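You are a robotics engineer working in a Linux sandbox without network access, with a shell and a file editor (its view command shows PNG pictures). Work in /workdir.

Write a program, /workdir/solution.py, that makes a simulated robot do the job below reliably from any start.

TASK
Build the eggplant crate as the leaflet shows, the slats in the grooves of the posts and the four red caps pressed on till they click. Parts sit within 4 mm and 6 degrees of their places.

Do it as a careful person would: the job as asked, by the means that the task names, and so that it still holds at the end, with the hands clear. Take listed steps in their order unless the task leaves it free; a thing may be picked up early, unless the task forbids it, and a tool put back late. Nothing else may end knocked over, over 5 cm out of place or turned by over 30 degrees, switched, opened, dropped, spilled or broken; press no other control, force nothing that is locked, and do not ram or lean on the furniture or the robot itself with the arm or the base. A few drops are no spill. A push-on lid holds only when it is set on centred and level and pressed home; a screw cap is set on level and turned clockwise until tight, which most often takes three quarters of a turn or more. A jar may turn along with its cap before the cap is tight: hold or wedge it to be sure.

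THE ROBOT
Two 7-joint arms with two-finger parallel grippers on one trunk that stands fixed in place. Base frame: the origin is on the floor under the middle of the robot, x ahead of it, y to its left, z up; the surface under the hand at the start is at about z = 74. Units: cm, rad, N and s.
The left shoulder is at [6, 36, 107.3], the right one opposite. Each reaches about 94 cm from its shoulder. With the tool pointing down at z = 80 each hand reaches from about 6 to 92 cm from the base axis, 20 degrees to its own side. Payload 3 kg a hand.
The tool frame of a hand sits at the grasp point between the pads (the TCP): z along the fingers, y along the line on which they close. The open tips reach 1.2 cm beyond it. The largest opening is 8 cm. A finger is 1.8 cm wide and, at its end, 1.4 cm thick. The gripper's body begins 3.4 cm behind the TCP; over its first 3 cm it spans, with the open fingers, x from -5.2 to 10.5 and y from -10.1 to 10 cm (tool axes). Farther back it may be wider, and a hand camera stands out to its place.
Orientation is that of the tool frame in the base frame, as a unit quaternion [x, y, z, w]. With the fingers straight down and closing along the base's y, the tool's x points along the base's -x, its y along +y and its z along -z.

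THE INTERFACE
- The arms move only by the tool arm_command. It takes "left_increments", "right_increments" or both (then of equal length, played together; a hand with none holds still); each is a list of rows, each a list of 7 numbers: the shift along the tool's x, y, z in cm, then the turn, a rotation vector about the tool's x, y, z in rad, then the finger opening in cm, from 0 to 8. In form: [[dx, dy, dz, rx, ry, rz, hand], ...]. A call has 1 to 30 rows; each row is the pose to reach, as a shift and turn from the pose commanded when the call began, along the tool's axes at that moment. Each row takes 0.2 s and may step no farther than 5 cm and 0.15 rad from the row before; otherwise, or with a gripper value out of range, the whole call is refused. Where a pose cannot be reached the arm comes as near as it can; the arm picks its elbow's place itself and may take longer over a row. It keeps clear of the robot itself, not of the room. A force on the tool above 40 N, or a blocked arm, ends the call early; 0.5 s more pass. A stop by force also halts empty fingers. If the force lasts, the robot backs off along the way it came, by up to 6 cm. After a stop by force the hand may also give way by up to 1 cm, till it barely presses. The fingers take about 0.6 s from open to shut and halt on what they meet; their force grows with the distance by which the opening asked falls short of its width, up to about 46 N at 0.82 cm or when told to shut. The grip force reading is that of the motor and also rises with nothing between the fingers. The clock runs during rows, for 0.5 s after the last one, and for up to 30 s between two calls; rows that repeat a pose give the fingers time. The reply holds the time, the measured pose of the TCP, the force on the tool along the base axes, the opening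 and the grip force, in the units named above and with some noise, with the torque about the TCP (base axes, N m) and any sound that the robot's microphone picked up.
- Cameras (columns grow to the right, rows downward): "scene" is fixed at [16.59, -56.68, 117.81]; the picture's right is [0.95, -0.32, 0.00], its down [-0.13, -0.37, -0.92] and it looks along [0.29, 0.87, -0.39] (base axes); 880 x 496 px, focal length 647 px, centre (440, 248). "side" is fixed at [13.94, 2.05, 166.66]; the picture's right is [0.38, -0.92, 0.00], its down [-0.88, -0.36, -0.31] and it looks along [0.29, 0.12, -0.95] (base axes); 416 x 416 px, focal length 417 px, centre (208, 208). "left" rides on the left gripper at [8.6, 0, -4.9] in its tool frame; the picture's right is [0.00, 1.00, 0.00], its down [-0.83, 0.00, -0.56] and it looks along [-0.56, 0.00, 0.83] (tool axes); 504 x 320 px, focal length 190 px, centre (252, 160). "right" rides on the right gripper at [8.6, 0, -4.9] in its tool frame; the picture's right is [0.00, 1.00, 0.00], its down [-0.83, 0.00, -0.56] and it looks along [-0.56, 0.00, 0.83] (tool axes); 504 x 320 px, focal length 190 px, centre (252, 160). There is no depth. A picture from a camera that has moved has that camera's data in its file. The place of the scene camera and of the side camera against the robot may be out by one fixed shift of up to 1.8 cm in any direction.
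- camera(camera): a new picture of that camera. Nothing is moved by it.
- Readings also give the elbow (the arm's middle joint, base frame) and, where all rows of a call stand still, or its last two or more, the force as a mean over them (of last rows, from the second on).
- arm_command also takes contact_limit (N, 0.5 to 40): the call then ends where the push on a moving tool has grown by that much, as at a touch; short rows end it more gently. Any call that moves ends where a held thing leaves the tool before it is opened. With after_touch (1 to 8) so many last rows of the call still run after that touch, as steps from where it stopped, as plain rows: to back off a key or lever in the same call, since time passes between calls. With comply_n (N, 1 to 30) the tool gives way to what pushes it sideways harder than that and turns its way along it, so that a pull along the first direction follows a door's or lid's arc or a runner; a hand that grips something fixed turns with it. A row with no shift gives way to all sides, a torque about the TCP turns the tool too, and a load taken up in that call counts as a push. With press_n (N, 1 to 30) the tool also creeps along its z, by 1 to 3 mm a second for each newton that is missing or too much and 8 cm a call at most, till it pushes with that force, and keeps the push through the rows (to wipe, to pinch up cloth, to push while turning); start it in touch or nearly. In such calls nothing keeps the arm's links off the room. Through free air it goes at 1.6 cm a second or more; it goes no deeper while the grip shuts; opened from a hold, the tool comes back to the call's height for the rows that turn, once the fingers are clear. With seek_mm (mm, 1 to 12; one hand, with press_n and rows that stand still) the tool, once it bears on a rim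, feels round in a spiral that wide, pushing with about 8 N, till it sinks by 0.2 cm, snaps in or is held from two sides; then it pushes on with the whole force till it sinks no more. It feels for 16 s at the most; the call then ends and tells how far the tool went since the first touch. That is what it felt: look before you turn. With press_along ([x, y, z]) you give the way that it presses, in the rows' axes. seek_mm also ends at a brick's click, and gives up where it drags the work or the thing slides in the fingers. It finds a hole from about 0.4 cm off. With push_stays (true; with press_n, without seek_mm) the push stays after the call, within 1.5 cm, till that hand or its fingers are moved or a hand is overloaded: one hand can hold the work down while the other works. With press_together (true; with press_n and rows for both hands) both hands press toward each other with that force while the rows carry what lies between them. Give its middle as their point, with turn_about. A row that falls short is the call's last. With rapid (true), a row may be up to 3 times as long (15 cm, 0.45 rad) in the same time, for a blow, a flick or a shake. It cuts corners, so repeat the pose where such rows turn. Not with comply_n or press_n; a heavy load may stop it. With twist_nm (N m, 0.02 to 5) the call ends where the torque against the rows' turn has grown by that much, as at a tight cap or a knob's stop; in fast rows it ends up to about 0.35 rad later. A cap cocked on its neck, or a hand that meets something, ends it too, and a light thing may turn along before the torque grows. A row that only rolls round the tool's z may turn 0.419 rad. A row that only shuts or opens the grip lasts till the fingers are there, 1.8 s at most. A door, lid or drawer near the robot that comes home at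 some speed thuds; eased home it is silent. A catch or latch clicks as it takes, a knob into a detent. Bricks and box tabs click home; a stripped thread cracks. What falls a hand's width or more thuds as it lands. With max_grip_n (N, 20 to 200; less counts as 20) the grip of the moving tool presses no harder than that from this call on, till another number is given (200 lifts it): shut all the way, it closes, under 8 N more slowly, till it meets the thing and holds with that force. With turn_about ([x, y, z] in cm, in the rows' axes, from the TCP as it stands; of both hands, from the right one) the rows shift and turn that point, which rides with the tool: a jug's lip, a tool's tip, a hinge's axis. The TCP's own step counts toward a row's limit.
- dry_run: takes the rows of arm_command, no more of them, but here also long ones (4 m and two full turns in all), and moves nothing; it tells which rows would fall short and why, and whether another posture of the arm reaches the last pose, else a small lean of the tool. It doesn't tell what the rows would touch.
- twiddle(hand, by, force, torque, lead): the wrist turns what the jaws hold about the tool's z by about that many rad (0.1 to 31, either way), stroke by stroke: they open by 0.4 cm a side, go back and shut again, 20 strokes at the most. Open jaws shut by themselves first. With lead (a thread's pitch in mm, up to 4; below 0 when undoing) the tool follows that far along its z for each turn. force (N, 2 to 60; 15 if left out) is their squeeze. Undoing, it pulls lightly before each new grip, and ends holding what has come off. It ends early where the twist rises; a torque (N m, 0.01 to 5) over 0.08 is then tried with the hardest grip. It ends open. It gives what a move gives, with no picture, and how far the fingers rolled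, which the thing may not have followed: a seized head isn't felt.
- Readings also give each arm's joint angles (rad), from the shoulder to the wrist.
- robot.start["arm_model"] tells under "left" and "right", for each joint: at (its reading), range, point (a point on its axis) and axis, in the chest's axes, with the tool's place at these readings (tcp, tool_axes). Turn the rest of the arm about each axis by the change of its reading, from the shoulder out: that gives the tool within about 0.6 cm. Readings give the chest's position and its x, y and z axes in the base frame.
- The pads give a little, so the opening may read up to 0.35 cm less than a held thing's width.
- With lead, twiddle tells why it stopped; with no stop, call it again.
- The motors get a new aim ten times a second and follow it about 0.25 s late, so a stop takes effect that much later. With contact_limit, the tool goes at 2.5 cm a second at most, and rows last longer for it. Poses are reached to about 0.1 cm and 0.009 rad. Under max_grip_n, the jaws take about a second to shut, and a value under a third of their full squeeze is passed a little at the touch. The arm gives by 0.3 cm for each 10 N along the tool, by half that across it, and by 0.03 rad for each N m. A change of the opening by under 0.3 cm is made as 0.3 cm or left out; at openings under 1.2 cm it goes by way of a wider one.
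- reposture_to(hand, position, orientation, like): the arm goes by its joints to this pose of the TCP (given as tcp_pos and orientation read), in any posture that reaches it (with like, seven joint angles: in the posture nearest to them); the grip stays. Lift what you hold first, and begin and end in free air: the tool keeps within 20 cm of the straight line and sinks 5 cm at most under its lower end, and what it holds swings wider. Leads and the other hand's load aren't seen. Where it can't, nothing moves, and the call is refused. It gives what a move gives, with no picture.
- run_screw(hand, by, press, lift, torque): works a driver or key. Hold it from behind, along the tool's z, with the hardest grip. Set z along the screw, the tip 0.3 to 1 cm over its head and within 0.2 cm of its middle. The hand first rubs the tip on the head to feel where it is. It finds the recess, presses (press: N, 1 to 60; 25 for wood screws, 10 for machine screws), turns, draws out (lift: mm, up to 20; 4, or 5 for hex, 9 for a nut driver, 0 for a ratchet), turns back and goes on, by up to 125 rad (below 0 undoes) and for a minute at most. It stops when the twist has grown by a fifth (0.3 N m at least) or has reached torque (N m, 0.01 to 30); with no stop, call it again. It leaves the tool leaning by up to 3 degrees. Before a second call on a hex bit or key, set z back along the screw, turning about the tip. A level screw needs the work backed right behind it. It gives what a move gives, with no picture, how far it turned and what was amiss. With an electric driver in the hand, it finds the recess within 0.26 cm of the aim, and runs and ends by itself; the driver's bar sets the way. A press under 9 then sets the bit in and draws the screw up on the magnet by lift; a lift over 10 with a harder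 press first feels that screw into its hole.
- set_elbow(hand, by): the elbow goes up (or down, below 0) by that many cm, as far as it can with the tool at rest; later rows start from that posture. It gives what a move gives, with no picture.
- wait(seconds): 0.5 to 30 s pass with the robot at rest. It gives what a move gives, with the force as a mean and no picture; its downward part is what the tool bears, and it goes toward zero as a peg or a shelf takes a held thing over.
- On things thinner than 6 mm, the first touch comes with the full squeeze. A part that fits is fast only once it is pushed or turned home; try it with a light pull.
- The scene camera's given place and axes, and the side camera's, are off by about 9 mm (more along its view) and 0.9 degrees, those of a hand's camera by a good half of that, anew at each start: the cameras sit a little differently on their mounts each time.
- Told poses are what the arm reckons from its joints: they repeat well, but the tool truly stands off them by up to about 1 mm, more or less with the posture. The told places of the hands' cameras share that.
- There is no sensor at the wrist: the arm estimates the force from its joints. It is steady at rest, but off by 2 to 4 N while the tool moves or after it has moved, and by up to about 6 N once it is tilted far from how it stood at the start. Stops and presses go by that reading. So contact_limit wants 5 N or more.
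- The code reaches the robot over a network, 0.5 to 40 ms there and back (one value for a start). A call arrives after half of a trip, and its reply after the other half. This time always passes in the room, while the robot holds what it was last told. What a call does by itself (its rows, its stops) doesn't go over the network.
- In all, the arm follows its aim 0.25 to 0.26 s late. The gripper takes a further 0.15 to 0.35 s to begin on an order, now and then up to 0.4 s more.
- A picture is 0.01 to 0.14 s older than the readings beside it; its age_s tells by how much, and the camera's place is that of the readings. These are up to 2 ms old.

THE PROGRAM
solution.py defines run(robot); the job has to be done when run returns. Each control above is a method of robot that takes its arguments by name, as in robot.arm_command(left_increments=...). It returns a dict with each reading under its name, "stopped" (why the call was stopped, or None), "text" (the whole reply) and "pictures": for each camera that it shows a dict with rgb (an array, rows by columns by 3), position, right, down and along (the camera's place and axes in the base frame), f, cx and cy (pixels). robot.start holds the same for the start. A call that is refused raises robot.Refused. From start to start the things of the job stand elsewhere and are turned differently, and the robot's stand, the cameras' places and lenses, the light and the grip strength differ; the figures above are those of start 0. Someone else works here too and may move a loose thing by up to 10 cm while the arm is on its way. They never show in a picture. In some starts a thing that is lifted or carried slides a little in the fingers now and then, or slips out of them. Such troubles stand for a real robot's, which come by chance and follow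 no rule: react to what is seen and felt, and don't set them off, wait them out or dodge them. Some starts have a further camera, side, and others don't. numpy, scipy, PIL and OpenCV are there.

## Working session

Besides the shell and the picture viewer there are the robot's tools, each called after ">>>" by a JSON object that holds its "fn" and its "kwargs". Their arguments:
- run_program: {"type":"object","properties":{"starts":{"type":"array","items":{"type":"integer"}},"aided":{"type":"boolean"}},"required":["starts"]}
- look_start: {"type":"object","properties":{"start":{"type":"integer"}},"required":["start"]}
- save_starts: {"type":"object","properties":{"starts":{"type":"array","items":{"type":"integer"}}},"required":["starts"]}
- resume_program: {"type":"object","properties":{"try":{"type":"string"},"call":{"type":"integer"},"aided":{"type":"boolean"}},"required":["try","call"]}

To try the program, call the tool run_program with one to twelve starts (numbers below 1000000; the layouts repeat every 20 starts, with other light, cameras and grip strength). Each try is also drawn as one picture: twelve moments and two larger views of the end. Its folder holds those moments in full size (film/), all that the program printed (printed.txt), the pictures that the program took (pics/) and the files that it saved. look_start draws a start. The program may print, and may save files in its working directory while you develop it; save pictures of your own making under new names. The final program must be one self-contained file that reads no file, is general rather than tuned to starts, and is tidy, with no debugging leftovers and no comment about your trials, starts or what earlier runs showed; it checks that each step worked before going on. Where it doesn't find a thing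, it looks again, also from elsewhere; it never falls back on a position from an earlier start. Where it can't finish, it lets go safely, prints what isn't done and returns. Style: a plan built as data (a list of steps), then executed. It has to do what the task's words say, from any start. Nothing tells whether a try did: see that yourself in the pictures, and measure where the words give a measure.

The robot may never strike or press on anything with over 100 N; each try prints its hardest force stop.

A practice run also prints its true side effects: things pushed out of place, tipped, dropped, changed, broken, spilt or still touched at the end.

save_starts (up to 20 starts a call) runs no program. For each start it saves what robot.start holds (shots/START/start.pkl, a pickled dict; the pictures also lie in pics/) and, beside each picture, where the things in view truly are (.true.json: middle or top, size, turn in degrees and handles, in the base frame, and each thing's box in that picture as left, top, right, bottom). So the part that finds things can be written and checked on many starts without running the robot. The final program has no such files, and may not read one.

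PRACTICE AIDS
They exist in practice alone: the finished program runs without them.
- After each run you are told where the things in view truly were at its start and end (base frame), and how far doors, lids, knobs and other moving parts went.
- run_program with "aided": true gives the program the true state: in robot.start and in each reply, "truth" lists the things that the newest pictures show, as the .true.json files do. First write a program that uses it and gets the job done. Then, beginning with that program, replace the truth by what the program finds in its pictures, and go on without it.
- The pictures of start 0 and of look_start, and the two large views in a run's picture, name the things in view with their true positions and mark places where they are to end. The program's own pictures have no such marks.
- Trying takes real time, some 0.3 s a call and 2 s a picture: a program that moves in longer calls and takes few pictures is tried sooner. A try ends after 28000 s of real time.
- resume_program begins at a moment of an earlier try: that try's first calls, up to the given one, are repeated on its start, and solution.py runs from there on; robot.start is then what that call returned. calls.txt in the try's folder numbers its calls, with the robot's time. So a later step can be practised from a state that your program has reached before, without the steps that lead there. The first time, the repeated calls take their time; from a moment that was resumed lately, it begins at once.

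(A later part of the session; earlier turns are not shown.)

```bash
cd /workdir && cat parts/e_arm.py; cat hooks.py | head -80; cat build.py
```

```text
# ------------------------------------------------------------------ room to move

def skin(pieces, spacing):
    """Points all over the surface of convex pieces."""
    points = []
    for piece in pieces:
        for a, b, c in piece[ConvexHull(piece).simplices]:
            n = int(np.linalg.norm([b - a, c - a, c - b], axis=1).max() / spacing * 1.5) + 1
            u, v = np.array([(i, j) for i in range(n + 1) for j in range(n + 1 - i)]).T / n
            points.append(a + np.outer(u, b - a) + np.outer(v, c - a))
    points = np.vstack(points)
    return np.vstack([*pieces, points[np.unique(np.round(points / spacing), axis=0, return_index=True)[1]]])


BODY_SKIN = np.vstack([skin(HAND_BODY[:4], 0.5), skin(HAND_BODY[4:], 1.2)])


@lru_cache(maxsize=None)
def hand_skin(opening):
    return np.vstack([BODY_SKIN, skin(finger_pieces(opening), 0.3)])


class Relief:
    """The heights of the table and of what stands on it, and the wall beside it."""
    CELL, ORIGIN, SIZE = 0.125, np.array([5.0, -55.0]), (880, 1080)

    def __init__(self, things, wall, level=TABLE):
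        self.wall, self.widened = wall, {}
        self.heights = np.full(self.SIZE, level, np.float32)
        for thing in things:
            for piece, planes in zip(thing.shape.pieces, thing.shape.faces):
                self.add(apply(thing.pose, piece), planes @ inv(thing.pose))

    def cells(self, points):
        return np.clip(np.round((points[:, :2] - self.ORIGIN) / self.CELL).astype(int), 0, np.subtract(self.SIZE, 1))

    def add(self, corners, planes):
        cells = self.cells(corners)
        low, high = cells.min(0), cells.max(0) + 1
        inside = np.zeros(high - low, np.uint8)
        cv2.fillConvexPoly(inside, cv2.convexHull((cells - low)[:, ::-1].astype(np.int32)), 1)
        x, y = (self.ORIGIN[k] + self.CELL * np.arange(low[k], high[k]) for k in (0, 1))
        top = np.full(inside.shape, corners[:, 2].max())
        for a, b, c, d in planes[planes[:, 2] > 0.1]:
            top = np.minimum(top, (self.CELL * (c < 0.45) - d - a * x[:, None] - b * y) / c)
        patch = self.heights[low[0]:high[0], low[1]:high[1]]
        np.maximum(patch, top * inside, out=patch, casting='unsafe')

    def rise(self, points, margin):
        """How far the points must rise to be over everything within the margin beside them; below 0 if they are."""
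        if margin not in self.widened:
            size = 2 * int(round(margin / self.CELL)) + 1
            self.widened[margin] = cv2.dilate(self.heights, cv2.getStructuringElement(cv2.MORPH_ELLIPSE, (size, size)))
        return (self.widened[margin][tuple(self.cells(points).T)] - points[:, 2]).max()

    def buries(self, thing):
        """Whether something lies on top of the thing."""
        own = cv2.erode(Relief([thing], self.wall).heights, np.ones((3, 3)))
        return ((own > TABLE) & (self.heights > own + 0.3)).sum() > 30

    def free_spots(self, radius, edge, count=3):
        """Places on the table with this much room, far from all that is tall, where the left hand works with ease."""
        low, tall = (distance_transform_edt(self.heights[::4, ::4] < TABLE + z) * 4 * self.CELL for z in (0.1, 4))
        grid = self.ORIGIN + 4 * self.CELL * np.moveaxis(np.indices(low.shape), 0, -1)
        to_wall = self.wall[2] - grid @ self.wall[:2]
        room = np.minimum.reduce([low, to_wall, WORK_WIDTH - to_wall, grid[..., 0] - edge])
        merit = np.minimum(room - radius, 3) + np.minimum(np.minimum(tall, to_wall), 13)
        merit -= 0.5 * np.maximum(abs(np.linalg.norm(grid - (6, 36), axis=2) - 52) - 14, 0) + 100 * (room < radius)
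        for _ in range(count):
            spot = grid[np.unravel_index(merit.argmax(), merit.shape)]
            if merit.max() > -10:
                yield spot
            merit[np.linalg.norm(grid - spot, axis=2) < 6] = -100

    def wall_gap(self, points):
        return (self.wall[2] - points[:, :2] @ self.wall[:2]).min()


# ------------------------------------------------------------------ the arms

class Trouble(Exception):
    """A step did not go as planned."""


def tool_pose(x, y, z, yaw=0.0, pitch=0.0, roll=0.0):
    """Fingers down; at yaw 0 they close along y, with the camera toward the robot. Pitch raises the camera's side."""
    return frame(Rotation.from_euler('ZYX', (yaw, pitch, roll), degrees=True).as_matrix() @ DOWN, (x, y, z))


def raised(T, by):
    return shift(z=by) @ T


def coordinates(T):
    """A tool's position, its turn about the upright, and its lean as a level rotation vector."""
    axis = np.cross(-UP, T[:3, 2])
    lean = unit(axis) * np.arctan2(np.linalg.norm(axis), -T[2, 2])
    return np.r_[T[:3, 3], yaw_of(Rotation.from_rotvec(-lean).as_matrix() @ T[:3, :3] @ DOWN), np.degrees(lean[:2])]


def pose_at(c):
    return frame(Rotation.from_rotvec((*c[4:], 0), degrees=True).as_matrix(), c[:3]) @ tool_pose(0, 0, 0, c[3])


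def spaced(stops, step):
    """Coordinates on straight lines through the stops, no more than step and 8 degrees apart."""
    moves = np.diff(stops, axis=0)
    rows = np.maximum(np.linalg.norm(moves[:, :3], axis=1) / step, (abs(moves[:, 3]) + np.linalg.norm(moves[:, 4:], axis=1)) / 8)
    rows = np.r_[0, np.cumsum(rows + 1e-6)]
    marks = np.linspace(0, rows[-1], int(rows[-1]) + 2)
    return np.array([np.interp(marks, rows, column) for column in np.transpose(stops)]).T


def line(start, goal, step=4.0):
    a, b = coordinates(start), coordinates(goal)
    b[3] = a[3] + wrap(b[3] - a[3])
    return [pose_at(c) for c in spaced([a, b], step)[1:]]


def arch(heights):
    """The lowest arch over a row of heights."""
    k = np.arange(len(heights))
    corners = sorted(i for i in ConvexHull(np.c_[[*k, 0, k[-1]], [*heights, 0, 0]]).vertices if i < len(k))
    return np.interp(k, corners, np.take(heights, corners))


class Chain:
    """An arm's joints, to foresee how they will follow the tool."""

    def __init__(self, start, side, wall):
        model, chest = start['arm_model'][side], frame(np.transpose(start['chest axes']), start['chest position'])
        self.zero, (self.low, self.high) = np.array(model['at']), np.transpose(model['range'])
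        self.points, self.axes = apply(chest, model['point']), unit(model['axis'] @ chest[:3, :3].T)
        self.tool, self.wall = chest @ frame(np.transpose(model['tool_axes']), model['tcp']), wall

    def stand(self, joints):
        """The tool's pose, the elbow's place, and how the tool shifts (m) and turns with each joint."""
        T, points, axes = np.eye(4), [], []
        for R, point, axis in zip(Rotation.from_rotvec(self.axes * (joints - self.zero)[:, None]).as_matrix(), self.points, self.axes):
            points.append(apply(T, point))
            axes.append(T[:3, :3] @ axis)
            T = T @ frame(R, point - R @ point)
        T = T @ self.tool
        return T, points[3], np.c_[np.cross(axes, T[:3, 3] - points) / 100, axes].T

    def reach(self, joints, goal):
        """The nearest joint angles that bring the tool to the goal."""
        for _ in range(2):
            T, _, slopes = self.stand(joints)
            miss = np.r_[(goal - T)[:3, 3] / 100, untwist(goal @ inv(T))[3:]]
            joints = joints + slopes.T @ np.linalg.solve(slopes @ slopes.T + 1e-5 * np.eye(6), miss)
        return joints

    def postures(self, joints, poses):
        """The joint angles at each of the poses in turn."""
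        return itertools.islice(itertools.accumulate(poses, self.reach, initial=joints), 1, None)

    def wall_room(self, joints):
        """1 or more with the elbow well clear of the wall, 0 near it."""
        return (self.wall[2] - self.stand(joints)[1][:2] @ self.wall[:2] - 12.6) / 3

    def clear_of_wall(self, joints, poses):
        """The first of the poses, as far as they keep the elbow off the wall."""
        least = min(self.wall_room(joints) - 0.05, -0.07)
        return poses[:sum(1 for _ in itertools.takewhile(lambda now: self.wall_room(now) > least, self.postures(joints, poses)))]

    def elbow_room(self, joints):
        """1 or more with the elbow well clear of the wall and the trunk, 0 near either."""
        elbow = self.stand(joints)[1]
        return min(self.wall_room(joints), (abs(elbow[1]) + max(elbow[0], 0) - 18) / 5)

    def comfort(self, joints):
        """1 or more in an easy posture, 0 near a joint's end, with the wrist straight, or without room for the elbow."""
        return min((np.minimum(joints - self.low, self.high - joints).min() - 0.04) / 0.2, (joints[3] - 0.55) / 0.2,
                   (abs(joints[5]) - 0.08) / 0.2, self.elbow_room(joints))

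    def least_comfort(self, joints, poses):
        """The least comfort on the way through the poses, not counting the way out of an awkward start."""
        start, least = self.comfort(joints), 1.0
        for T, now in zip(poses, map(self.comfort, self.postures(joints, poses))):
            start = max(start, min(now, 1.0))
            least = min(least, now if now < start - 0.1 or T is poses[-1] else 1.0)
            if least < 0:
                break
        return least

    def swings(self, joints):
        """Ways to swing the elbow with the tool at rest, as lists of postures, the shortest first."""
        yield []
        (tool, start, slopes), least, ways = self.stand(joints), min(self.elbow_room(joints), 0.2), []
        for way in np.outer(SIGNS, np.linalg.svd(slopes)[2][-1]):
            now, mark, postures = joints, start, []
            for _ in range(26):
                now = self.reach(now + 0.15 * way, tool)
                _, elbow, slopes = self.stand(now)
                free = np.linalg.svd(slopes)[2][-1]
                way = free * np.sign(free @ way)
                if (np.clip(now, self.low, self.high) != now).any() or self.elbow_room(now) < least or len(postures) > 7:
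                    break
                if np.linalg.norm(elbow - mark) > 3.5:
                    mark, postures = elbow, postures + [now]
                    ways += [postures] * (len(postures) in (1, 2, 4, 6, 8))
        yield from sorted(ways, key=len)


Route = namedtuple('Route', 'lift swing poses')


class Arm:
    UPPER_ARM, FOREARM, WRIST_DROP, WRIST_OFFSET = 32.66, 39.28, 20.7, 8.8

    def __init__(self, robot, side, wall):
        self.robot, self.side, self.sign = robot, side, 1 if side == 'left' else -1
        self.chain, self.lens = Chain(robot.start, side, wall), Lens()
        self.load, self.hold, self.other = None, np.eye(4), None
        self.read(robot.start)
        self.aim, self.opening, self.heard = self.pose, min(self.width, 8.0), ''
        self.trail, self.came_from = [], self.pose

    def read(self, reply):
        self.reply, self.width = reply, reply[self.side + '_grip_width']
        self.elbow, self.joints = np.array(reply[self.side + '_elbow']), np.array(reply[self.side + '_joint angles'])
        self.pose = frame(Rotation.from_quat(reply[self.side + '_orientation']).as_matrix(), reply[self.side + '_tcp_pos'])
        self.carry()
        if self.load and ('left the tool' in reply['text'] or self.width < 0.3):
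            lost, self.load, self.aim = self.load, None, self.pose
            raise Trouble(f'the {lost.kind} slipped out of the fingers')

    def carry(self):
        if self.load:
            self.load.pose = self.pose @ self.hold

    @property
    def hand(self):
        return Thing('hand', self.pose, hand_shape(round(self.width, 1)))

    @property
    def clicked(self):
        return 'snap' in self.heard or 'click' in self.heard

    @property
    def downward(self):
        return (-self.aim[2, :3]).tolist()

    def look(self):
        picture = self.robot.camera(camera=self.side)['pictures'][self.side]
        self.lens.note(self.pose, picture)
        view = View(picture, self.lens, self.width, self.other.hand)
        self.pose = view.tool
        self.carry()
        return view

    def ease(self, T):
        """A quick guess at how well the arm gets to this pose with its elbow up: 1 with ease, 0 at its limit."""
        z = T[:3, 2]
        hub = T[:3, 3] - self.WRIST_DROP * z - self.chain.points[0]
        forearm = hub * (1, 1, 0)
        for _ in range(3):
            outward = unit(forearm - (forearm @ z) * z)
            wrist = hub - self.WRIST_OFFSET * outward
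            reach, way = np.linalg.norm(wrist), unit(wrist)
            dip = np.arccos(np.clip((reach ** 2 + self.FOREARM ** 2 - self.UPPER_ARM ** 2) / (2 * reach * self.FOREARM), -1, 1)) + 0.21
            forearm = way * np.cos(dip) - unit(UP - way[2] * way) * np.sin(dip)
        low, high = self.chain.low[6], self.chain.high[6]
        roll = self.sign * np.arctan2(-outward @ T[:3, 1], -outward @ T[:3, 0])
        spare = (high - low) / 2 - abs((roll - (low + high) / 2 + np.pi) % (2 * np.pi) - np.pi)
        forearm_turn = np.arccos(np.clip(unit(np.cross(UP, way)) @ unit(np.cross(forearm, z)), -1, 1))
        to_other_base = np.linalg.norm((hub + self.chain.points[0] - self.other.chain.points[0])[:2])
        return min((reach - 22.0) / 4, (70.5 - reach) / 4, (np.arccos(forearm @ z) - 0.2) / 0.3, (spare - 0.2) / 0.5,
                   (self.chain.high[4] - forearm_turn) / 0.3, (to_other_base - 22.0) / 4, 1.0)

    def rows(self, poses):
        """The poses as the robot takes them; a turn that passes half a circle goes on growing."""
        rows = np.array([untwist(inv(self.aim) @ T) for T in poses])
        for before, row in zip(rows[:, 3:], rows[1:, 3:]):
            if np.linalg.norm(row - before) > np.pi:
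                row -= 2 * np.pi * unit(row)
        return {self.side + '_increments': [[*row, float(self.opening)] for row in rows.tolist()]}

    def allows(self, poses):
        """Whether the robot itself sees nothing against these poses."""
        return 'every row is in reach' in self.robot.dry_run(**self.rows(poses[::-1 - len(poses) // 30][::-1]))['text']

    def move(self, poses, opening=None, **options):
        """Goes through the poses. False if the arm stopped short."""
        self.opening, self.heard = self.opening if opening is None else opening, ''
        poses = list(poses) + [poses[-1]] * 2
        while poses:
            count = 28 if len(poses) > 30 else 30
            wanted, poses = poses[:count], poses[count:]
            batch = self.chain.clear_of_wall(self.joints, wanted) or [self.aim]
            self.read(self.robot.arm_command(**self.rows(batch), **options))
            self.trail += [self.aim] + batch[:np.argmin([sum(apart(T, self.pose)) for T in batch])]
            self.heard += ' '.join(text for text in self.reply['text'].splitlines() if text.startswith('heard'))
            distance, angle = apart(batch[-1], self.pose)
            short = self.reply['stopped'] or 'out of reach' in self.reply['text'] or len(batch) < len(wanted)
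            self.aim = self.pose if short or (not poses and (distance > 0.3 or angle > 1.0)) else batch[-1]
            if short:
                return False
        return True

    def go(self, goal, step=4.0, **options):
        return self.move(line(self.aim, goal, step), **options)

    def retrace(self):
        """Goes back, with open fingers, to where its trail began, unless it holds something."""
        if self.load:
            return
        stops = [self.aim] + self.trail[::-1]
        poses = [T for a, b in zip(stops, stops[1:]) if sum(apart(a, b)) > 0.01 for T in line(a, b, 4.5)]
        arrived = not poses or self.move(poses, 8)
        self.trail = [] if arrived else stops[:np.argmin([sum(apart(T, self.pose)) for T in stops]):-1]
        if not arrived:
            raise Trouble(f'the {self.side} hand stopped on its way back')

    def swing(self, tool, postures):
        """Swings the elbow through the postures, as far as the robot will, with the tool at rest."""
        position, orientation = tool[:3, 3].tolist(), Rotation.from_matrix(tool[:3, :3]).as_quat().tolist()
        with suppress(self.robot.Refused):
            for joints in postures:
                self.read(self.robot.reposture_to(hand=self.side, position=position, orientation=orientation, like=joints.tolist()))
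                self.aim = self.pose
                if self.reply['stopped']:
                    raise Trouble(f'the {self.side} elbow stopped on its way')

    def unwind(self):
        """Swings the upper arm upright, and takes the twist out of it."""
        erect = min(([self.joints, *swing][-1] for swing in self.chain.swings(self.joints)), key=lambda joints: abs(joints[1]))
        *_, usual = self.chain.postures(np.r_[erect[0] + erect[2], 0, 0, erect[3:]], [self.aim] * 4)
        self.swing(self.aim, [usual] if erect is self.joints else [erect, usual])

    def true_to(self, goal):
        """The pose to ask for so that the tool, lagging as it does now, ends at the goal."""
        return goal @ inv(self.pose) @ self.aim

    def grip(self, opening):
        self.move([self.aim] * 3, opening)

    def outline(self, opening):
        """Points on the hand and on its load, which may slide down a little, in the tool frame."""
        if self.load:
            load = apply(self.hold, self.load.shape.points)
            return np.vstack([hand_skin(round(self.width, 1)), load, load + (0, 0, 0.9)])
        return hand_skin(round(max(opening, self.width), 1))

    def gap_to_other(self, poses, opening):
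        """How near this hand comes to the other hand, or to its forearm, at these poses."""
        other, points = self.other, self.outline(opening)[::7]
        points = np.vstack([apply(T, points) for T in poses])
        hand = cKDTree(apply(other.pose, other.outline(other.width)[::3])).query(points, distance_upper_bound=6)[0]
        forearm = cKDTree(np.linspace(apply(other.pose, (0, 0, -self.WRIST_DROP)), other.elbow, 20)).query(points)[0]
        return min(hand.min(), forearm.min() - 9)

    def paths(self, goal, ways):
        """Coordinates from here to the goal by each of the ways (lists of x, y), turning early or late and either way round."""
        a, b = coordinates(self.aim), coordinates(goal)
        angle = wrap(b[3] - a[3])
        for stops, (begin, end), by in itertools.product(ways, ((0, 1), (0.3, 1), (0, 0.6), (0.45, 0.55)), (angle, angle - 360 * np.sign(angle))):
            if self.chain.low[6] - 1.5 < self.joints[6] + self.sign * np.radians(by) < self.chain.high[6] + 1.5:
                corners = np.array([a[:2], *stops, b[:2]])
                along = np.r_[0, np.cumsum(np.linalg.norm(np.diff(corners, axis=0), axis=1) + 1e-3)]
                marks = np.union1d(along / along[-1], (begin, end))
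                places = [np.interp(marks * along[-1], along, column) for column in corners.T] + [a[2] + marks * (b[2] - a[2])]
                turns = a[3:] + np.outer(ramp(marks, begin, end), np.r_[by, b[4:] - a[4:]])
                yield spaced(np.c_[np.transpose(places), turns], 1.5)

    def route(self, goal, relief, opening, may_swing=True, ways=(), onward=0.0, berth=None):
        """A route to the goal, just over everything, from which the arm can go onward down; berth: room to leave the other hand."""
        points, step = self.outline(opening), 2.0 if self.load else 3.5
        gap = min(1.0, *(relief.wall_gap(apply(T, points)) - 0.1 for T in (self.aim, goal)))
        best = (0.0, None)
        for path in self.paths(goal, [*ways, [], [(48, 20 * self.sign)]]):
            outlines = [apply(pose_at(c), points) for c in path]
            if min(relief.wall_gap(outline) for outline in outlines) < gap:
                continue
            path[:, 2] = arch([c[2] + max(relief.rise(outline, 1.5) + 1.5, 0) for c, outline in zip(path, outlines)])
            top, *poses = (pose_at(c) for c in spaced(path, step))
            lift = line(self.aim, top, step) + [top]
            poses += [poses[-1]] + line(poses[-1], goal, step)
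            if berth and self.gap_to_other([raised(T, height) for T in poses for height in (0, 5)], opening) < berth:
                break
            if len(self.chain.clear_of_wall(self.joints, lift)) < len(lift):
                lift, poses = [self.aim], lift + poses
            *_, joints = self.chain.postures(self.joints, lift)
            for swing in self.chain.swings(joints) if may_swing else [[]]:
                comfort = self.chain.least_comfort([joints, *swing][-1], poses + line(goal, raised(goal, -onward)))
                if comfort > best[0] and (swing or self.allows(lift + poses)):
                    best = comfort + 0.15, Route(lift, swing, poses)
                if best[0] > 0.75:
                    break
            if best[0] > 0.4:
                break
        return best[1]

    def follow(self, poses, opening):
        """Goes through the poses, and a little way back if it is stopped."""
        if not self.move(poses, opening):
            self.go(poses[max(np.argmin([sum(apart(T, self.pose)) for T in poses]) - 3, 0)], 2.0)
            raise Trouble(f'the {self.side} hand stopped on its way')

    def get_to(self, goal, relief, opening=None, **wishes):
        """Goes to the goal if there is a route. After a swing of the elbow it plans anew from the posture that it truly has."""
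        opening = self.opening if opening is None else opening
        route = self.route(goal, relief, opening, **wishes)
        for _ in range(2):
            if route and route.swing:
                self.follow(route.lift, opening)
                self.swing(route.lift[-1], route.swing)
                route = self.route(goal, relief, opening, False, **wishes) or self.route(goal, relief, opening, **wishes)
        if route is None or route.swing:
            return False
        self.came_from = route.lift[-1]
        self.follow(route.lift + route.poses, opening)
        return True

    def travel(self, goal, relief, opening=None, **wishes):
        """Goes to the goal. If it finds no way, or the upper arm is twisted, it first unwinds that at a pose in the open."""
        if (self.load or abs(self.joints[2]) < 1.3) and self.get_to(goal, relief, opening, **wishes):
            return
        clearing = tool_pose(53, 18 * self.sign, 104, -45 * self.sign, 10)
        back = raised(self.came_from, max(relief.rise(apply(self.came_from, self.outline(8)), 1.5) + 1.5, 0))
        cleared = self.get_to(clearing, relief, opening) or (self.get_to(back, relief, opening) and self.get_to(clearing, relief, opening))
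        if cleared or (not self.load and abs(self.joints[1]) < 0.2):
            self.unwind()
        if not self.get_to(goal, relief, opening, **wishes):
            raise Trouble(f'the {self.side} hand has no free way')
# ---- development hooks
import pickle, time, traceback, io, zlib
LOG=open('log.txt','w')
def say(*a):
    print(*a,file=LOG,flush=True)
def P(T): 
    import warnings
    with warnings.catch_warnings():
        warnings.simplefilter('ignore');a=Rotation.from_matrix(T[:3,:3]).as_euler('ZYX',degrees=True)
    return '(%.2f %.2f %.2f|%.1f %.1f %.1f)'%(*T[:3,3],*a)
def D(T):
    d=untwist(T);return '[%.2f %.2f %.2f|%.1f %.1f %.1f]'%(*d[:3],*np.degrees(d[3:]))
class Recorder:
    def __init__(s,robot): s.robot=robot;s.start=robot.start;s.tape=[];s.Refused=getattr(robot,'Refused',Exception)
    def __getattr__(s,name):
        def call(**kw):
            drop=name=='arm_command' and ARMED[0] is not None and 'left_increments' in kw
            if drop:
                rows=kw['left_increments'];k=min(ARMED[0],len(rows)-3);ARMED[0]=None;rows=[list(x) for x in rows[:k+3]]
                for x in rows[k:]: x[6]=JOB[0].left.width+0.45
                kw=dict(kw,left_increments=rows)
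            r=getattr(s.robot,name)(**kw)
            if drop: r=dict(r,text=r['text']+'\nINJECTED: the held thing left the tool',left_grip_width=r['left_grip_width'])
            s.tape.append((name,kw,r));return r
        return call
REC=[None];ARMED=[None];DROPS=dict(p={},most=0,salt=0);RNG=[None]
_follow=Arm.follow
def follow(self,poses,opening):
    if self.load and self.side=='left' and DROPS['most']>0 and len(poses)>10 and not JOB[0].__dict__.get('tidying') and RNG[0].random()<DROPS['p'].get(self.load.kind,0):
        DROPS['most']-=1;ARMED[0]=1+int(RNG[0].exponential(3.5)) if RNG[0].random()<0.85 else int(RNG[0].random()*len(poses));say('NOTE drop',self.load.kind,'row',ARMED[0],'of',len(poses))
    return _follow(self,poses,opening)
Arm.follow=follow
_move=Arm.move
def move(self,poses,opening=None,**kw):
    ok=_move(self,poses,opening,**kw);r=self.reply;s=self.side
    extra=[l for l in r['text'].split('\n') if not l.startswith(('left_','right_','chest','clock','left joints','right joints','hardest','stops so','truth'))]
    say('  #%d %s'%(len(REC[0].tape),s[0]),P(frame(self.pose[:3,:3]@DOWN,self.pose[:3,3])),'err',np.round(self.pose[:3,3]-poses[-1][:3,3],2).tolist(),'w',self.width,'F',r.get(s+'_mean force',r[s+'_ft_force']),'ey %.0f'%r[s+'_elbow'][1],kw or '',' | '.join(extra)[:400])
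    return ok
Arm.move=move
_swing=Arm.swing
def swing(self,tool,postures):
    j=self.joints
    try: _swing(self,tool,postures)
    finally: say('  #%d swing'%len(REC[0].tape),self.side,len(postures),j[:3].round(1).tolist(),'->',self.joints[:3].round(1).tolist(),'ey %.0f'%self.elbow[1],'NOTE leant'*('leant' in self.reply['text']))
Arm.swing=swing
_fit=fit
def fit(views,groups,scenery,reaches=(4,3,2,2),lens=None,far=0):
    _fit(views,groups,scenery,reaches,lens,far)
    if QUIET[0]: return
    for g in groups:
        say('     fit #%d'%len(REC[0].tape),g.things[0].kind,len(g.things),'v%d'%len(views),P(g.things[0].pose),'d',D(inv(g.origin)@g.pivot),'sup %.2f %.0f'%support(views,g.things,scenery),'lens '+D(lens.error) if lens else '')
QUIET=[False]
_best=Job.best_of
def best_of(self,views,thing,poses,*a,**k):
    QUIET[0]=True;r=_best(self,views,thing,poses,*a,**k);QUIET[0]=False
    say('     best',thing[0].kind,P(thing[0].pose),'d',D(inv(poses[0])@thing[0].pose),'%.2f'%r);return r
Job.best_of=best_of
_choose=Job.choose
def choose(self,parts,seats,any_grip=False):
    t=time.time();r=_choose(self,parts,seats,any_grip);self.tidying=any_grip
    if r[1] is None: say('   NOTE choose: none' if any_grip else '   choose: none',[(p.kind,P(p.pose)) for p in parts if any_grip]);return r
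    g=r[2];say('   NOTE'*any_grip+'   choose %.1f'%r[0],r.seat.name,'w%.1f'%g.width,'rough'*int(not g.firm),'shallow'*int(g.shallow),r[1].kind,P(r[1].pose),'at',np.round(coordinates(r[1].pose@g.approach),0).astype(int).tolist(),'put',np.round(coordinates(self.seat_pose(r.seat)@r.twirl@g.tool),0).astype(int).tolist(),'open',g.opening,'%.1fs'%(time.time()-t));return r
Job.choose=choose
def wrap_step(name):
    f=getattr(Job,name)
    def g(self,*a,**k):
        if name=='survey' and self.surveyed or name=='fit_part' and a[0].name in self.seated: return f(self,*a,**k)
        say('==',name,*[getattr(x,'name',getattr(x,'kind','')) for x in a],'#%d'%len(REC[0].tape),'t %.0f'%(time.time()-T0));JOB[0]=self
        n=[i for i,s in enumerate(PLAN0) if s[0]==name and s==(name,*a)]
        if n and n[0] not in STEP: STEP.append(n[0]);dump_state(self,('/tmp/' if type(REC[0].robot).__name__=='Fake' else '')+'state_%02d_call%d.pkl'%(n[0],len(REC[0].tape)+CALL0))
        try:
            r=f(self,*a,**k)
            if name=='take_stock':
                dump_state(self,'stock_call%d.pkl'%(len(REC[0].tape)+CALL0));say('   NOTE stock: missing',self.missing(),'astray',[(p.kind,p.middle.round(1).tolist(),round(lean_of(p.pose))) for p in self.parts if self.astray(p)])
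            return r
        except Trouble as e: say('!! Trouble in',name,e);raise
    setattr(Job,name,g)
STEP=[];CALL0=0;RESUME=None;REREAD=False
class PK(pickle.Pickler):
    def persistent_id(s,o):
import sys,glob
src=''.join(open(f).read() for f in sorted(glob.glob('parts/[a-y]_*.py')))
open('core.py','w').write(src)
for extra in sys.argv[1:]:
    if extra.endswith('.pkl'):
        import zlib,base64,re
        k,c=0,int(re.findall(r'call(\d+)',extra)[0])
        src+='\nRESUME=(%d,%r);CALL0=%d\n'%(k,base64.b64encode(zlib.compress(open(extra,'rb').read())),c)
    elif '=' in extra: src+='\n'+extra+'\n'
    else: src+='\n\n'+open(extra).read()
open('solution.py','w').write(src)
```

```bash
cd /workdir && cat parts/a_geometry.py; cat t126.py; echo ------; cat t134.py
```

```text
"""Builds the eggplant crate: floor, posts, two rings of slats, divider, caps.

Lengths are in cm, angles in degrees unless a name says otherwise. A pose is a 4 x 4 matrix.
"""
import copy
import itertools
from collections import namedtuple
from contextlib import suppress
from functools import lru_cache

import cv2
import numpy as np
from scipy.ndimage import distance_transform_edt, gaussian_filter1d
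from scipy.spatial import ConvexHull, cKDTree
from scipy.spatial.transform import Rotation


# ------------------------------------------------------------------ geometry

UP = np.array([0.0, 0.0, 1.0])
DOWN = np.diag([-1.0, 1.0, -1.0])
SIGNS = (-1, 1)


def unit(v):
    return v / (np.linalg.norm(v, axis=-1, keepdims=True) + 1e-12)


def frame(axes=np.eye(3), origin=(0, 0, 0)):
    T = np.eye(4)
    T[:3, :3], T[:3, 3] = axes, origin
    return T


def shift(x=0.0, y=0.0, z=0.0):
    return frame(origin=(x, y, z))


def turn(axis, degrees):
    return frame(Rotation.from_euler(axis, degrees, degrees=True).as_matrix())


def upright(x, y, z, yaw=0.0):
    return shift(x, y, z) @ turn('z', yaw)


def inv(T):
    return np.linalg.inv(T)


def apply(T, points):
    return np.asarray(points, float) @ T[:3, :3].T + T[:3, 3]


def twist(v):
    return frame(Rotation.from_rotvec(v[3:]).as_matrix(), v[:3])


def untwist(T):
    return np.r_[T[:3, 3], Rotation.from_matrix(T[:3, :3]).as_rotvec()]


def yaw_of(T):
    return np.degrees(np.arctan2(T[1, 0], T[0, 0]))


def lean_of(T):
    return np.degrees(np.arccos(np.clip(T[2, 2], -1, 1)))


def roll_of(T):
    return np.degrees(np.arcsin(np.clip(T[2, 1], -1, 1)))


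def wrap(degrees):
    return (degrees + 180) % 360 - 180


def apart(A, B):
    """How far two poses lie from each other: (cm, degrees)."""
    d = untwist(inv(A) @ B)
    return np.linalg.norm(d[:3]), np.degrees(np.linalg.norm(d[3:]))


def loft(*levels):
    """The corners of a convex piece given by rectangles (z, x0, x1, y0, y1)."""
    return np.array([(x, y, z) for z, x0, x1, y0, y1 in levels for x in (x0, x1) for y in (y0, y1)], float)


def box(x0, x1, y0, y1, z0, z1):
    return loft((z0, x0, x1, y0, y1), (z1, x0, x1, y0, y1))


def hull_planes(piece):
    planes = ConvexHull(piece).equations
    return planes[np.unique(planes.round(5) + 0.0, axis=0, return_index=True)[1]]


class Shape:
    """A union of convex pieces, with points along its outer edges."""

    def __init__(self, pieces, spacing=0.25):
        self.pieces = [np.asarray(piece, float) for piece in pieces]
        self.faces = [hull_planes(piece) for piece in self.pieces]
        self.planes = np.vstack(self.faces)
        self.first = np.cumsum([0] + [len(planes) for planes in self.faces[:-1]])
        self.corners = np.vstack(self.pieces)
        self.middle = (self.corners.min(0) + self.corners.max(0)) / 2
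        self.radius = np.linalg.norm(self.corners - self.middle, axis=1).max()
        rows = np.vstack([self._sample(number, *edge, spacing) for number, edge in enumerate(self._edges())])
        self.points, self.tangents, self.face_a, self.face_b = (rows[:, k:k + 3] for k in (0, 3, 6, 9))
        self.step, self.from_end, self.edge = rows[:, 12], rows[:, 13], rows[:, 14].astype(int)

    def _edges(self):
        for piece, planes in zip(self.pieces, self.faces):
            on = abs(piece @ planes[:, :3].T + planes[:, 3]) < 1e-4
            for a, b in itertools.combinations(range(len(planes)), 2):
                ends = piece[on[:, a] & on[:, b]]
                if len(ends) >= 2:
                    along = ends @ np.cross(planes[a, :3], planes[b, :3])
                    yield ends[along.argmin()], ends[along.argmax()], planes[a, :3], planes[b, :3]

    def _sample(self, number, start, end, a, b, spacing):
        length, tangent = np.linalg.norm(end - start), unit(end - start)
        count = int(round(length / spacing))
        along = (np.arange(count) + 0.5) * length / max(count, 1)
        points = start + np.outer(along, tangent)
        free = np.maximum(*(self.depth(points + 0.02 * way) for way in (np.cross(a, tangent) + a, np.cross(tangent, b) + b))) <= 0
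        same = np.tile(np.r_[tangent, a, b, length / max(count, 1)], (count, 1))
        return np.c_[points, same, np.minimum(along, length - along), np.full(count, number)][free]

    def depth(self, points):
        """How deep each point lies in the shape; below 0 outside it."""
        return -np.maximum.reduceat(points @ self.planes[:, :3].T + self.planes[:, 3], self.first, axis=1).min(1)

    def hides(self, eye, points, grown=-0.002):
        """Which of the points this shape covers when seen from eye, all in the shape's frame."""
        rays, to_middle = unit(points - eye), self.middle - eye
        near = to_middle @ to_middle - (rays @ to_middle) ** 2 < (self.radius + 0.3) ** 2
        hidden = np.zeros(len(points), bool)
        if near.any():
            rate = (points[near] - eye) @ self.planes[:, :3].T
            t = -(self.planes[:, :3] @ eye + self.planes[:, 3] - grown) / np.where(rate == 0, 1e-12, rate)
            enter = np.maximum.reduceat(np.where(rate < 0, t, 0), self.first, axis=1)
            leave = np.minimum.reduceat(np.where(rate >= 0, t, 1), self.first, axis=1)
            hidden[near] = (np.maximum(enter, 0) < np.minimum(leave, 1)).any(1)
        return hidden


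class Thing:
    """A shape at a pose in the base frame."""

    def __init__(self, kind, pose, shape=None):
        self.kind, self.pose, self.shape = kind, pose, shape or SHAPES[kind]

    @property
    def middle(self):
        return apply(self.pose, self.shape.middle)
from dev import *
import glob,os,sys
def load(d):
    calls=[int(l.split()[0]) for l in open(d+'/calls.txt') if l.split() and l.split()[-1]=='camera']
    files=sorted((f for f in glob.glob(d+'/pics/*.png') if not os.path.basename(f).startswith('000_')),key=lambda f:int(os.path.basename(f).split('_')[0]))
    return dict(zip(calls,files[-len(calls):]))
def pic(f):
    p=json.load(open(f[:-4]+'.json'));p['rgb']=np.array(Image.open(f).convert('RGB'));return p
if __name__=='__main__':
  ims=[]
  for s in (199,201):
    F=load('runs/062_start%d'%s);ks=list(F)
    for k in [ks[2],ks[11]]+[k for k in ks if k>44][:4]:
        im=np.ascontiguousarray(pic(F[k])['rgb']);cv2.putText(im,'%d:%d'%(s,k),(5,20),0,0.7,(255,255,0),2);ims.append(im)
  save(tile(ims,3))
------
from t133 import *
R=j.right.lens;vr=[View(pic(F[k]),R,8) for k in F if 'right' in F[k] and k<50]
j0=stock('062_start203',505)
sr=j.fixtures['short rack'];full=[sr]+[Thing(k,sr.pose@T) for k,T in RACKS['short rack']]
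print(calibrate(vr,[Group(full,RIGID),Group([j.fixtures['floor']],RIGID)],full),D(R.error))
j.surveyed=True
class RR: pass
j.left.robot=j.right.robot=RR()
class PK(pickle.Pickler):
    def persistent_id(s,o):
        if isinstance(o,type) and o.__name__ in ('Thing','Arm','Lens','Chain','Job','Seat','Group','Vice'): return ('c',o.__name__)
        if isinstance(o,Shape): return ('s',[k for k in SHAPES if SHAPES[k] is o][0])
        if isinstance(o,RR): return ('r',0)
        if isinstance(o,View): return ('n',0)
PK(open('/tmp/state_09_call505.pkl','wb')).dump(j)
def stroke(touch,way,force): print('stroke',coordinates(touch).round(1),way[-1][:2,3]);return True
j.stroke=stroke;t=time.time()
print(j.stand_up(parts[0]),time.time()-t,show(j,j.choose(parts,[s])))
```

```bash
cd /workdir && ls runs | wc -l; grep -h "slipped out" runs/*/printed.txt | sort | uniq -c; for f in $(grep -l "divider slipped" runs/*/printed.txt); do echo $f $(tail -1 $f | cut -c1-80); done; echo; grep -h "Not done" runs/*/printed.txt | cut -c1-40 | sort | uniq -c; sed -n 80,140p hooks.py; cat t132.py t133.py; cat dev.py | head -40
```

```text
270
     20 Mishap: the cap slipped out of the fingers
      7 Mishap: the divider slipped out of the fingers
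     54 Mishap: the long slat slipped out of the fingers
     32 Mishap: the post slipped out of the fingers
     55 Mishap: the short slat slipped out of the fingers
runs/029_start120/printed.txt time 1456
runs/029_start121/printed.txt time 2816
runs/029_start128/printed.txt time 1866
runs/033_start141/printed.txt time 2917
runs/047_start176/printed.txt Not done: divider, cap, cap, cap, cap
runs/056_start188/printed.txt Mishap: the divider slipped out of the fingers
runs/068_start228/printed.txt Not done: divider, cap, cap, cap, cap

      8 Not done: cap
      3 Not done: cap, cap
      1 Not done: cap, cap, cap, cap
      5 Not done: divider, cap, cap, cap, cap
      1 Not done: long slat, cap
      3 Not done: long slat, long slat, short sl
      4 Not done: long slat, short slat, short s
      3 Not done: post, long slat, long slat, sh
      1 Not done: post, post, long slat, long sl
      6 Not done: post, post, post, post, long s
      2 Not done: short slat, divider, cap, cap,
      1 Not done: short slat, short slat, divide
      1 Not done: short slat, short slat, long s
    def persistent_id(s,o):
        if isinstance(o,type) and o.__name__ in ('Thing','Arm','Lens','Chain','Job','Seat','Group','Vice'): return ('c',o.__name__)
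        if isinstance(o,Shape): return ('s',[k for k in SHAPES if SHAPES[k] is o][0])
        if isinstance(o,Recorder): return ('r',0)
        if isinstance(o,View): return ('n',0)
class UP_(pickle.Unpickler):
    def persistent_load(s,p): return globals()[p[1]] if p[0]=='c' else SHAPES[p[1]] if p[0]=='s' else REC[0] if p[0]=='r' else None
def dump_state(job,name):
    with open(name,'wb') as f: PK(f).dump(job)
def load_state(name):
    with open(name,'rb') as f: return UP_(f).load()
NAMES={'floor':'crate floor','post':'corner post','cap':'corner cap'}
_look=Arm.look
def look(self):
    v=_look(self);r=REC[0].tape[-1][2];j=JOB[0];tr=r.get('truth') if isinstance(r,dict) else None
    if j:
        T=j.things();SNAPS[len(REC[0].tape)]=dict(side=self.side,lens=self.lens.error.copy(),width=self.width,hold=j.left.hold.copy(),load=T.index(j.left.load) if j.left.load else None,other=(self.other.pose,self.other.width),things=[(t.kind,t.pose.copy()) for t in T],wall=j.wall)
    if tr and j and any(t.kind=='cap' for t in j.parts):
        out=[]
        for t in (tr['things'] if isinstance(tr,dict) else tr):
            c=[x for x in j.things() if NAMES.get(x.kind,x.kind)==t['name']]
            if not c: continue
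            x=min(c,key=lambda x:np.linalg.norm(x.middle-t['centre']));d=np.array(t['centre'])-x.middle
            if x is j.left.load and self is j.left: out.append('LOAD d%s tilt %s/%.1f'%(np.round(d@v.tool[:3,:3],2).tolist(),t['tilt'],lean_of(x.pose)))
            elif np.linalg.norm(d)>0.45 and x not in (j.left.load,j.right.load) and all(np.linalg.norm(np.subtract(t['centre'],o))>0.5 for o in TOLD): TOLD.append(t['centre']);out.append('OFF %s %s d%s tilt %s'%(t['name'],t['centre'],d.round(1).tolist(),t['tilt']))
        if out: say('     truth #%d'%len(REC[0].tape),'; '.join(out))
    return v
Arm.look=look
SNAPS={};TOLD=[];PLAN0=list(PLAN);NEW={};JOB=[None];T0=time.time()
for n in {s[0] for s in PLAN}|{'take_stock','stand_up','drag','unbuild','shift_rack','pull_away','shift_divider','slide','recover','hand_over'}: wrap_step(n)
_run=run
def run(robot):
    REC[0]=rec=Recorder(robot);RNG[0]=np.random.default_rng((int(np.sum(robot.start['pictures']['left']['rgb'][::7,::7])) if (robot.start.get('pictures') or {}).get('left') else 0)+DROPS['salt'])
    if RESUME:
        import base64
        job=UP_(io.BytesIO(zlib.decompress(base64.b64decode(RESUME[1])))).load()
        job.left.chain.wall=job.right.chain.wall=job.wall;Lens.cast=0.0
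        for a in (job.left,job.right): a.came_from=a.__dict__.get('came_from',a.pose)
        job.homes=job.homes or {job.fixtures[k]:job.fixtures[k].pose for k in('long rack','short rack')}
        if REREAD:
            for a in (job.left,job.right): a.load=None;a.read(robot.start);a.aim=a.came_from=a.pose;a.opening=min(a.width,8);a.trail=[]
            job.right.trail=[PARKED];job.unsure=True
        def init(self,robot):
            self.__dict__.update({**dict(doubted=[],unsure=False,edge=44,asides=itertools.cycle((0,-1,1)),surveyed=True,level=TABLE),**job.__dict__})
        Job.__init__=init
    try: _run(rec)
    except Exception as e:
        say(traceback.format_exc());print('FAILED',repr(e)[:200])
    finally:
        if type(robot).__name__!='Fake':
            def lean(r): return {**r,'pictures':{c:{k:v for k,v in p.items() if k!='rgb'} for c,p in r['pictures'].items()}} if isinstance(r,dict) and r.get('pictures') else r
            with open('tape.pkl','wb') as f: pickle.dump((lean(robot.start),[(n,k,lean(r)) for n,k,r in rec.tape]),f)
            with open('snaps.pkl','wb') as f: pickle.dump(SNAPS,f)
        print('time %.0f'%(time.time()-T0))
from dev import *
from dev import _Rob
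from t126 import load,pic
import core
s=203;F=load('runs/062_start%d'%s);ks=list(F)
st=pickle.load(open('shots/%d/start.pkl'%s,'rb'));st.setdefault('text','')
j=Job(_Rob(st));L=j.left.lens
V=lambda k,w=8:View(pic(F[k]),L,w)
views=[V(k) for k in ks[:2]];balance(views);likely=j.find_fixtures(views);floor=j.fixtures['floor']
views+=[V(k) for k in ks[2:] if k<32 and 'left' in F[k]]
print(calibrate(views,[Group([floor],STANDING)],j.things()))
for kind in RACKS:
    rack,*parts=j.with_contents(j.fixtures[kind]);j.best_of(views,[rack,*parts],likely[kind],STANDING,(4,4,3,2),8);j.locate(views,rack)
    print(kind,P(rack.pose),[round(j.refine(views,p),2) for p in parts])
j.locate_leaflet(views);o=Overhead(views)
j.wall[:],j.edge=o.wall(j.fixtures['long rack'].pose[1,3]+5),o.near_edge()
j.homes={j.fixtures[k]:j.fixtures[k].pose for k in ('long rack','short rack')}
for cap in j.unknown_caps(views): j.settle(views,cap);j.parts.append(cap)
print(j.wall,j.edge,[(t.kind,P(t.pose)) for t in j.things() if t.kind in('cap','leaflet','floor')])
# state at 505
rack=j.fixtures['long rack'];Group(j.with_contents(rack),RIGID).move_to(shift(0.3,-3.9)@rack.pose)
def seat(part,s):
    part.pose=j.seat_pose(s);j.base[part]=floor;j.seated[s.name]=part
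for s in SEATS[:8]:
    c=[p for p in j.parts if p.kind==s.kind and p not in j.seated.values()]
    c.sort(key=lambda p:p.middle[1]*(1 if s.kind=='long slat' else -1));seat(c[0],s)
vs=[V(k) for k in (506,509,512,515,518,521)]
for kind in ('floor',*RACKS): j.locate(vs,j.fixtures[kind]);print(kind,P(j.fixtures[kind].pose))
for p in j.parts:
    if p not in j.seated.values(): print(p.kind,P(p.pose),round(j.still_there(vs,p),2),j.astray(p))
import hooks_lite
class PK(pickle.Pickler):
    def persistent_id(s,o):
        if isinstance(o,type) and o.__name__ in ('Thing','Arm','Lens','Chain','Job','Seat','Group','Vice'): return ('c',o.__name__)
        if isinstance(o,Shape): return ('s',[k for k in SHAPES if SHAPES[k] is o][0])
        if isinstance(o,(_Rob,View)): return ('n',0)
PK(open('runs/062_start203/stock_call505.pkl','wb')).dump(j)
parts=[p for p in j.parts if p.kind=='long slat' and p not in j.seated.values()]
for s in SEATS[8:10]:
    for p in parts: print(s.name,P(p.pose),show(j,j.choose([p],[s])))
from dev import *
from t126 import load,pic
import warnings;warnings.simplefilter('ignore')
F=load('runs/062_start203');j=stock('062_start203',505);L=j.left.lens
V=lambda k,w=8:View(pic(F[k]),L,w)
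vs=[V(k) for k in (400,403,406,409,562,565)]
parts=[p for p in j.parts if p.kind=='long slat' and p not in j.seated.values()]
rack=j.fixtures['long rack']
for p in parts:
    s=j.best_of(vs,[p],[p.pose@T for T in [np.eye(4)]+TIPPED],FREE);print(round(s,2),D(inv(rack.pose)@p.pose))
    for seat in rack_seats(p.kind):
        if j.sits_in(p,seat): j.note_seated(vs,p,seat);print('  seated',D(inv(rack.pose)@p.pose))
s=SEATS[8]
for p in parts:
    print(show(j,j.choose([p],[s])),'|',show(j,j.choose([p],[s]+j.spare_seats(p),True)),len(loose_grips(p,j.relief())))
if __name__=='__main__': save(tile([overlay(v,parts,2,None,j.things()) for v in vs[:4]],2))
from core import *
import pickle,glob,time
def overlay(view, things, zoom=3, crop=None, scenery=None):
    im = cv2.resize(view.rgb, None, fx=zoom, fy=zoom, interpolation=cv2.INTER_CUBIC).clip(0, 255).astype(np.uint8)
    for t in things:
        e=Edges(view,t,scenery or things)
        for p, oo in zip(e.pixels, e.outline):
            u = ((p + 0.5) * zoom - 0.5) * 16
            cv2.circle(im, (int(u[0]), int(u[1])), 10, (255, 0, 255) if oo else (0, 255, 255), -1, cv2.LINE_AA, 4)
    if crop is not None:
        x0,y0,x1,y1=[int(c*zoom) for c in crop]; im=im[max(y0,0):y1,max(x0,0):x1]
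    return im
def save(im,name='v/a.png'): cv2.imwrite(name, np.clip(im,0,255).astype(np.uint8)[..., ::-1])
def tile(ims,cols):
    h=max(i.shape[0] for i in ims);w=max(i.shape[1] for i in ims)
    ims=[np.pad(i,((0,h-i.shape[0]),(0,w-i.shape[1]),(0,0))) for i in ims]
    ims+=[ims[0]*0]*(-len(ims)%cols)
    return np.vstack([np.hstack(ims[k:k+cols]) for k in range(0,len(ims),cols)])
def edge_report(views,things,scenery,minn=15,key=None):
    acc={}
    for v in views:
      for t in things:
        m=Edges(v,t,scenery).search(3)
        if len(m.index)<3: continue
        M=inv(v.pose)@t.pose;p=t.shape.points[m.index];q=apply(M,p);n=m.normals
        b=(v.focal/q[:,2:]*np.c_[n,-(n*q[:,:2]).sum(1)/q[:,2]])@M[:3,:3]
        for e in np.unique(t.shape.edge[m.index]):
            s=t.shape.edge[m.index]==e
            A=acc.setdefault((t.kind,e),[t.shape,[],[],[]]);A[1].append(b[s]);A[2].append(m.offset[s]);A[3].append(m.weight[s])
    for (kind,e),(sh,b,r,w) in acc.items():
        b,r,w=np.vstack(b),np.concatenate(r),np.concatenate(w)
        if w.sum()<minn: continue
        x=np.zeros(3)
        for c in (2,1,0.6,0.6,0.6):
            ww=w/(1+((r-b@x)/c)**2)**2
            H=b.T@(b*ww[:,None]);x=np.linalg.solve(H+np.eye(3)*30,b.T@(ww*r))
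        sd=np.sqrt(np.diag(np.linalg.inv(H+np.eye(3)*30)))
        P=sh.points[sh.edge==e];mid=P.mean(0);ax=np.argmax(abs(sh.tangents[sh.edge==e][0]))
        if key and not key(mid,ax,x): continue
        print(kind,' '.join('%s=%.2f%+.2f%s'%('xyz'[a],mid[a],x[a],'?' if sd[a]>0.03 else '') if a!=ax else '(%.1f)'%mid[a] for a in range(3)),'n',int(w.sum()))
```

```bash
cd /workdir && for d in 029_start120 029_start121 029_start128 033_start141; do echo == $d; grep -n -A400 "divider slipped" runs/$d/log.txt | grep "NOTE stock" | head -2 | cut -c1-220; grep "Not done" runs/$d/printed.txt; done; ls shots | tr '\n' ' '; echo; sed -n 40,100p dev.py; ls runs/068_start228/pics | head -30 | tr '\n' ' '; sed -n '835,880p' runs/068_start228/calls.txt | tr '\n' ';'
```

```text
== 029_start120
497-   NOTE stock: missing [] astray [('divider', [36.3, -10.1, 78.8], 169)]
== 029_start121
1099-   NOTE stock: missing [] astray [('divider', [48.8, -16.3, 78.8], 0)]
== 029_start128
638-   NOTE stock: missing [] astray [('divider', [74.2, -14.7, 76.3], 90)]
679-   NOTE stock: missing [] astray [('divider', [74.2, -14.7, 76.3], 90)]
Not done: divider, cap, cap, cap, cap
== 033_start141
1004-   NOTE stock: missing [] astray [('cap', [29.5, 19.9, 75.1], 12), ('divider', [46.4, -3.4, 75.8], 79)]
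1061-   NOTE stock: missing [] astray [('cap', [29.5, 19.9, 75.1], 12), ('divider', [46.4, -3.4, 75.8], 79)]
Not done: divider, cap, cap, cap, cap
0 1 10 11 12 13 14 15 16 17 18 182 183 184 185 186 187 188 189 19 190 191 192 193 194 195 196 197 198 199 2 200 201 202 203 3 4 5 6 7 8 9 
        print(kind,' '.join('%s=%.2f%+.2f%s'%('xyz'[a],mid[a],x[a],'?' if sd[a]>0.03 else '') if a!=ax else '(%.1f)'%mid[a] for a in range(3)),'n',int(w.sum()))

import json
from PIL import Image
import os
class Run:
    def __init__(s,d):
        s.d=d=(glob.glob('runs/'+d)+glob.glob('runs/'+d+'*'))[0];s.start,s.tape=pickle.load(open(d+'/tape.pkl','rb'))
        s.snaps=pickle.load(open(d+'/snaps.pkl','rb')) if os.path.exists(d+'/snaps.pkl') else {}
        files=sorted((f for f in glob.glob(d+'/pics/*.png') if not os.path.basename(f).startswith('000_')),key=lambda f:int(os.path.basename(f).split('_')[0]))
        s.calls=[k+1 for k,t in enumerate(s.tape) if t[0]=='camera'];s.files=dict(zip(s.calls,files[-len(s.calls):]))
    def view(s,k,lens=None):
        n=s.snaps.get(k,{});side=s.tape[k-1][1]['camera']
        p=dict(s.tape[k-1][2]['pictures'][side]);p['rgb']=np.array(Image.open(s.files[k]).convert('RGB'))
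        if lens is None: lens=Lens();lens.error=n.get('lens',np.eye(4))
        v=View(p,lens,n.get('width',8),Thing('hand',n['other'][0],hand_shape(round(n['other'][1],1))) if 'other' in n else None);v.truth=s.tape[k-1][2].get('truth');v.things=[Thing(*t) for t in n.get('things',[])]
        v.load=v.things[n['load']] if n.get('load') is not None else None;v.hold=n.get('hold');v.k=k
        return v
def P(T):
    return '(%.2f %.2f %.2f|%.1f %.1f %.1f)'%(*T[:3,3],*Rotation.from_matrix(T[:3,:3]).as_euler('ZYX',degrees=True))
def D(T):
    d=untwist(T);return '[%.2f %.2f %.2f|%.1f %.1f %.1f]'%(*d[:3],*np.degrees(d[3:]))
class _Rob:
    def __init__(s,start): s.start=start
def state(run,step):
    import core
    f=glob.glob('runs/%s/state_%02d_*'%(run,step))[0]
    class U(pickle.Unpickler):
        def persistent_load(s,p): return getattr(core,p[1]) if p[0]=='c' else SHAPES[p[1]] if p[0]=='s' else None
    return U(open(f,'rb')).load()
def stock(run,call):
    import core
    f='runs/%s/stock_call%d.pkl'%(run,call)
    class U(pickle.Unpickler):
        def persistent_load(s,p): return getattr(core,p[1]) if p[0]=='c' else SHAPES[p[1]] if p[0]=='s' else None
    j=U(open(f,'rb')).load();j.left.chain.wall=j.right.chain.wall=j.wall
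    return j
def show(j,r):
    if not r.part: return 'NONE'
    return ' '.join(map(str,('%.1f'%r.cost,r.seat.name,r.seat.cost,'w%.1f'%r.grip.width,'firm' if r.grip.firm else 'rough',np.round(coordinates(r.part.pose@r.grip.approach)).astype(int).tolist(),np.round(coordinates(j.seat_pose(r.seat)@r.twirl@r.grip.tool)).astype(int).tolist())))
000_left.json 000_left.png 000_right.json 000_right.png 000_scene.json 000_scene.png 000_side.json 000_side.png 003_left.json 003_left.png 006_left.json 006_left.png 010_left.json 010_left.png 014_left.json 014_left.png 018_left.json 018_left.png 021_left.json 021_left.png 025_left.json 025_left.png 028_left.json 028_left.png 032_left.json 032_left.png 035_left.json 035_left.png 042_right.json 042_right.png 835 1807.7 s arm_command;836 1807.7 s camera;837 1807.9 s dry_run;838 1811.5 s arm_command;839 1811.5 s camera;840 1811.7 s dry_run;841 1815.6 s arm_command;842 1815.6 s camera;843 1816.0 s dry_run;844 1822.2 s arm_command;845 1824.1 s arm_command;846 1824.1 s camera;847 1824.2 s dry_run;848 1826.9 s arm_command;849 1826.9 s camera;850 1829.7 s dry_run;851 1833.5 s arm_command;852 1833.5 s camera;853 1833.6 s dry_run;854 1837.5 s arm_command;855 1837.5 s camera;856 1837.7 s dry_run;857 1843.2 s arm_command;858 1843.2 s camera;859 1843.4 s dry_run;860 1847.0 s arm_command;861 1847.0 s camera;862 1847.1 s dry_run;863 1851.0 s arm_command;864 1851.1 s camera;865 1874.3 s arm_command;866 1874.7 s dry_run;867 1880.9 s arm_command;868 1882.4 s arm_command;869 1882.4 s camera;870 1882.7 s dry_run;871 1886.6 s arm_command;872 1886.6 s camera;873 1886.8 s dry_run;874 1892.3 s arm_command;875 1892.4 s camera;876 1892.5 s dry_run;877 1896.1 s arm_command;878 1896.1 s camera;879 1896.2 s dry_run;880 1900.2 s arm_command;
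```

```bash
cd /workdir && python - <<'E'
import cv2,glob,numpy as np,os
ims=[]
for d in ('029_start120','029_start121','029_start128','033_start141','047_start176','056_start188'):
    f=sorted(glob.glob(f'runs/{d}/film/*'))[-1]
    im=cv2.imread(f); im=cv2.resize(im,(560,316)); cv2.putText(im,d,(5,25),0,0.8,(0,255,255),2); ims.append(im)
cv2.imwrite('v/b.png',np.vstack([np.hstack(ims[k:k+3]) for k in range(0,6,3)]))
E
```

```text
(no output)
```

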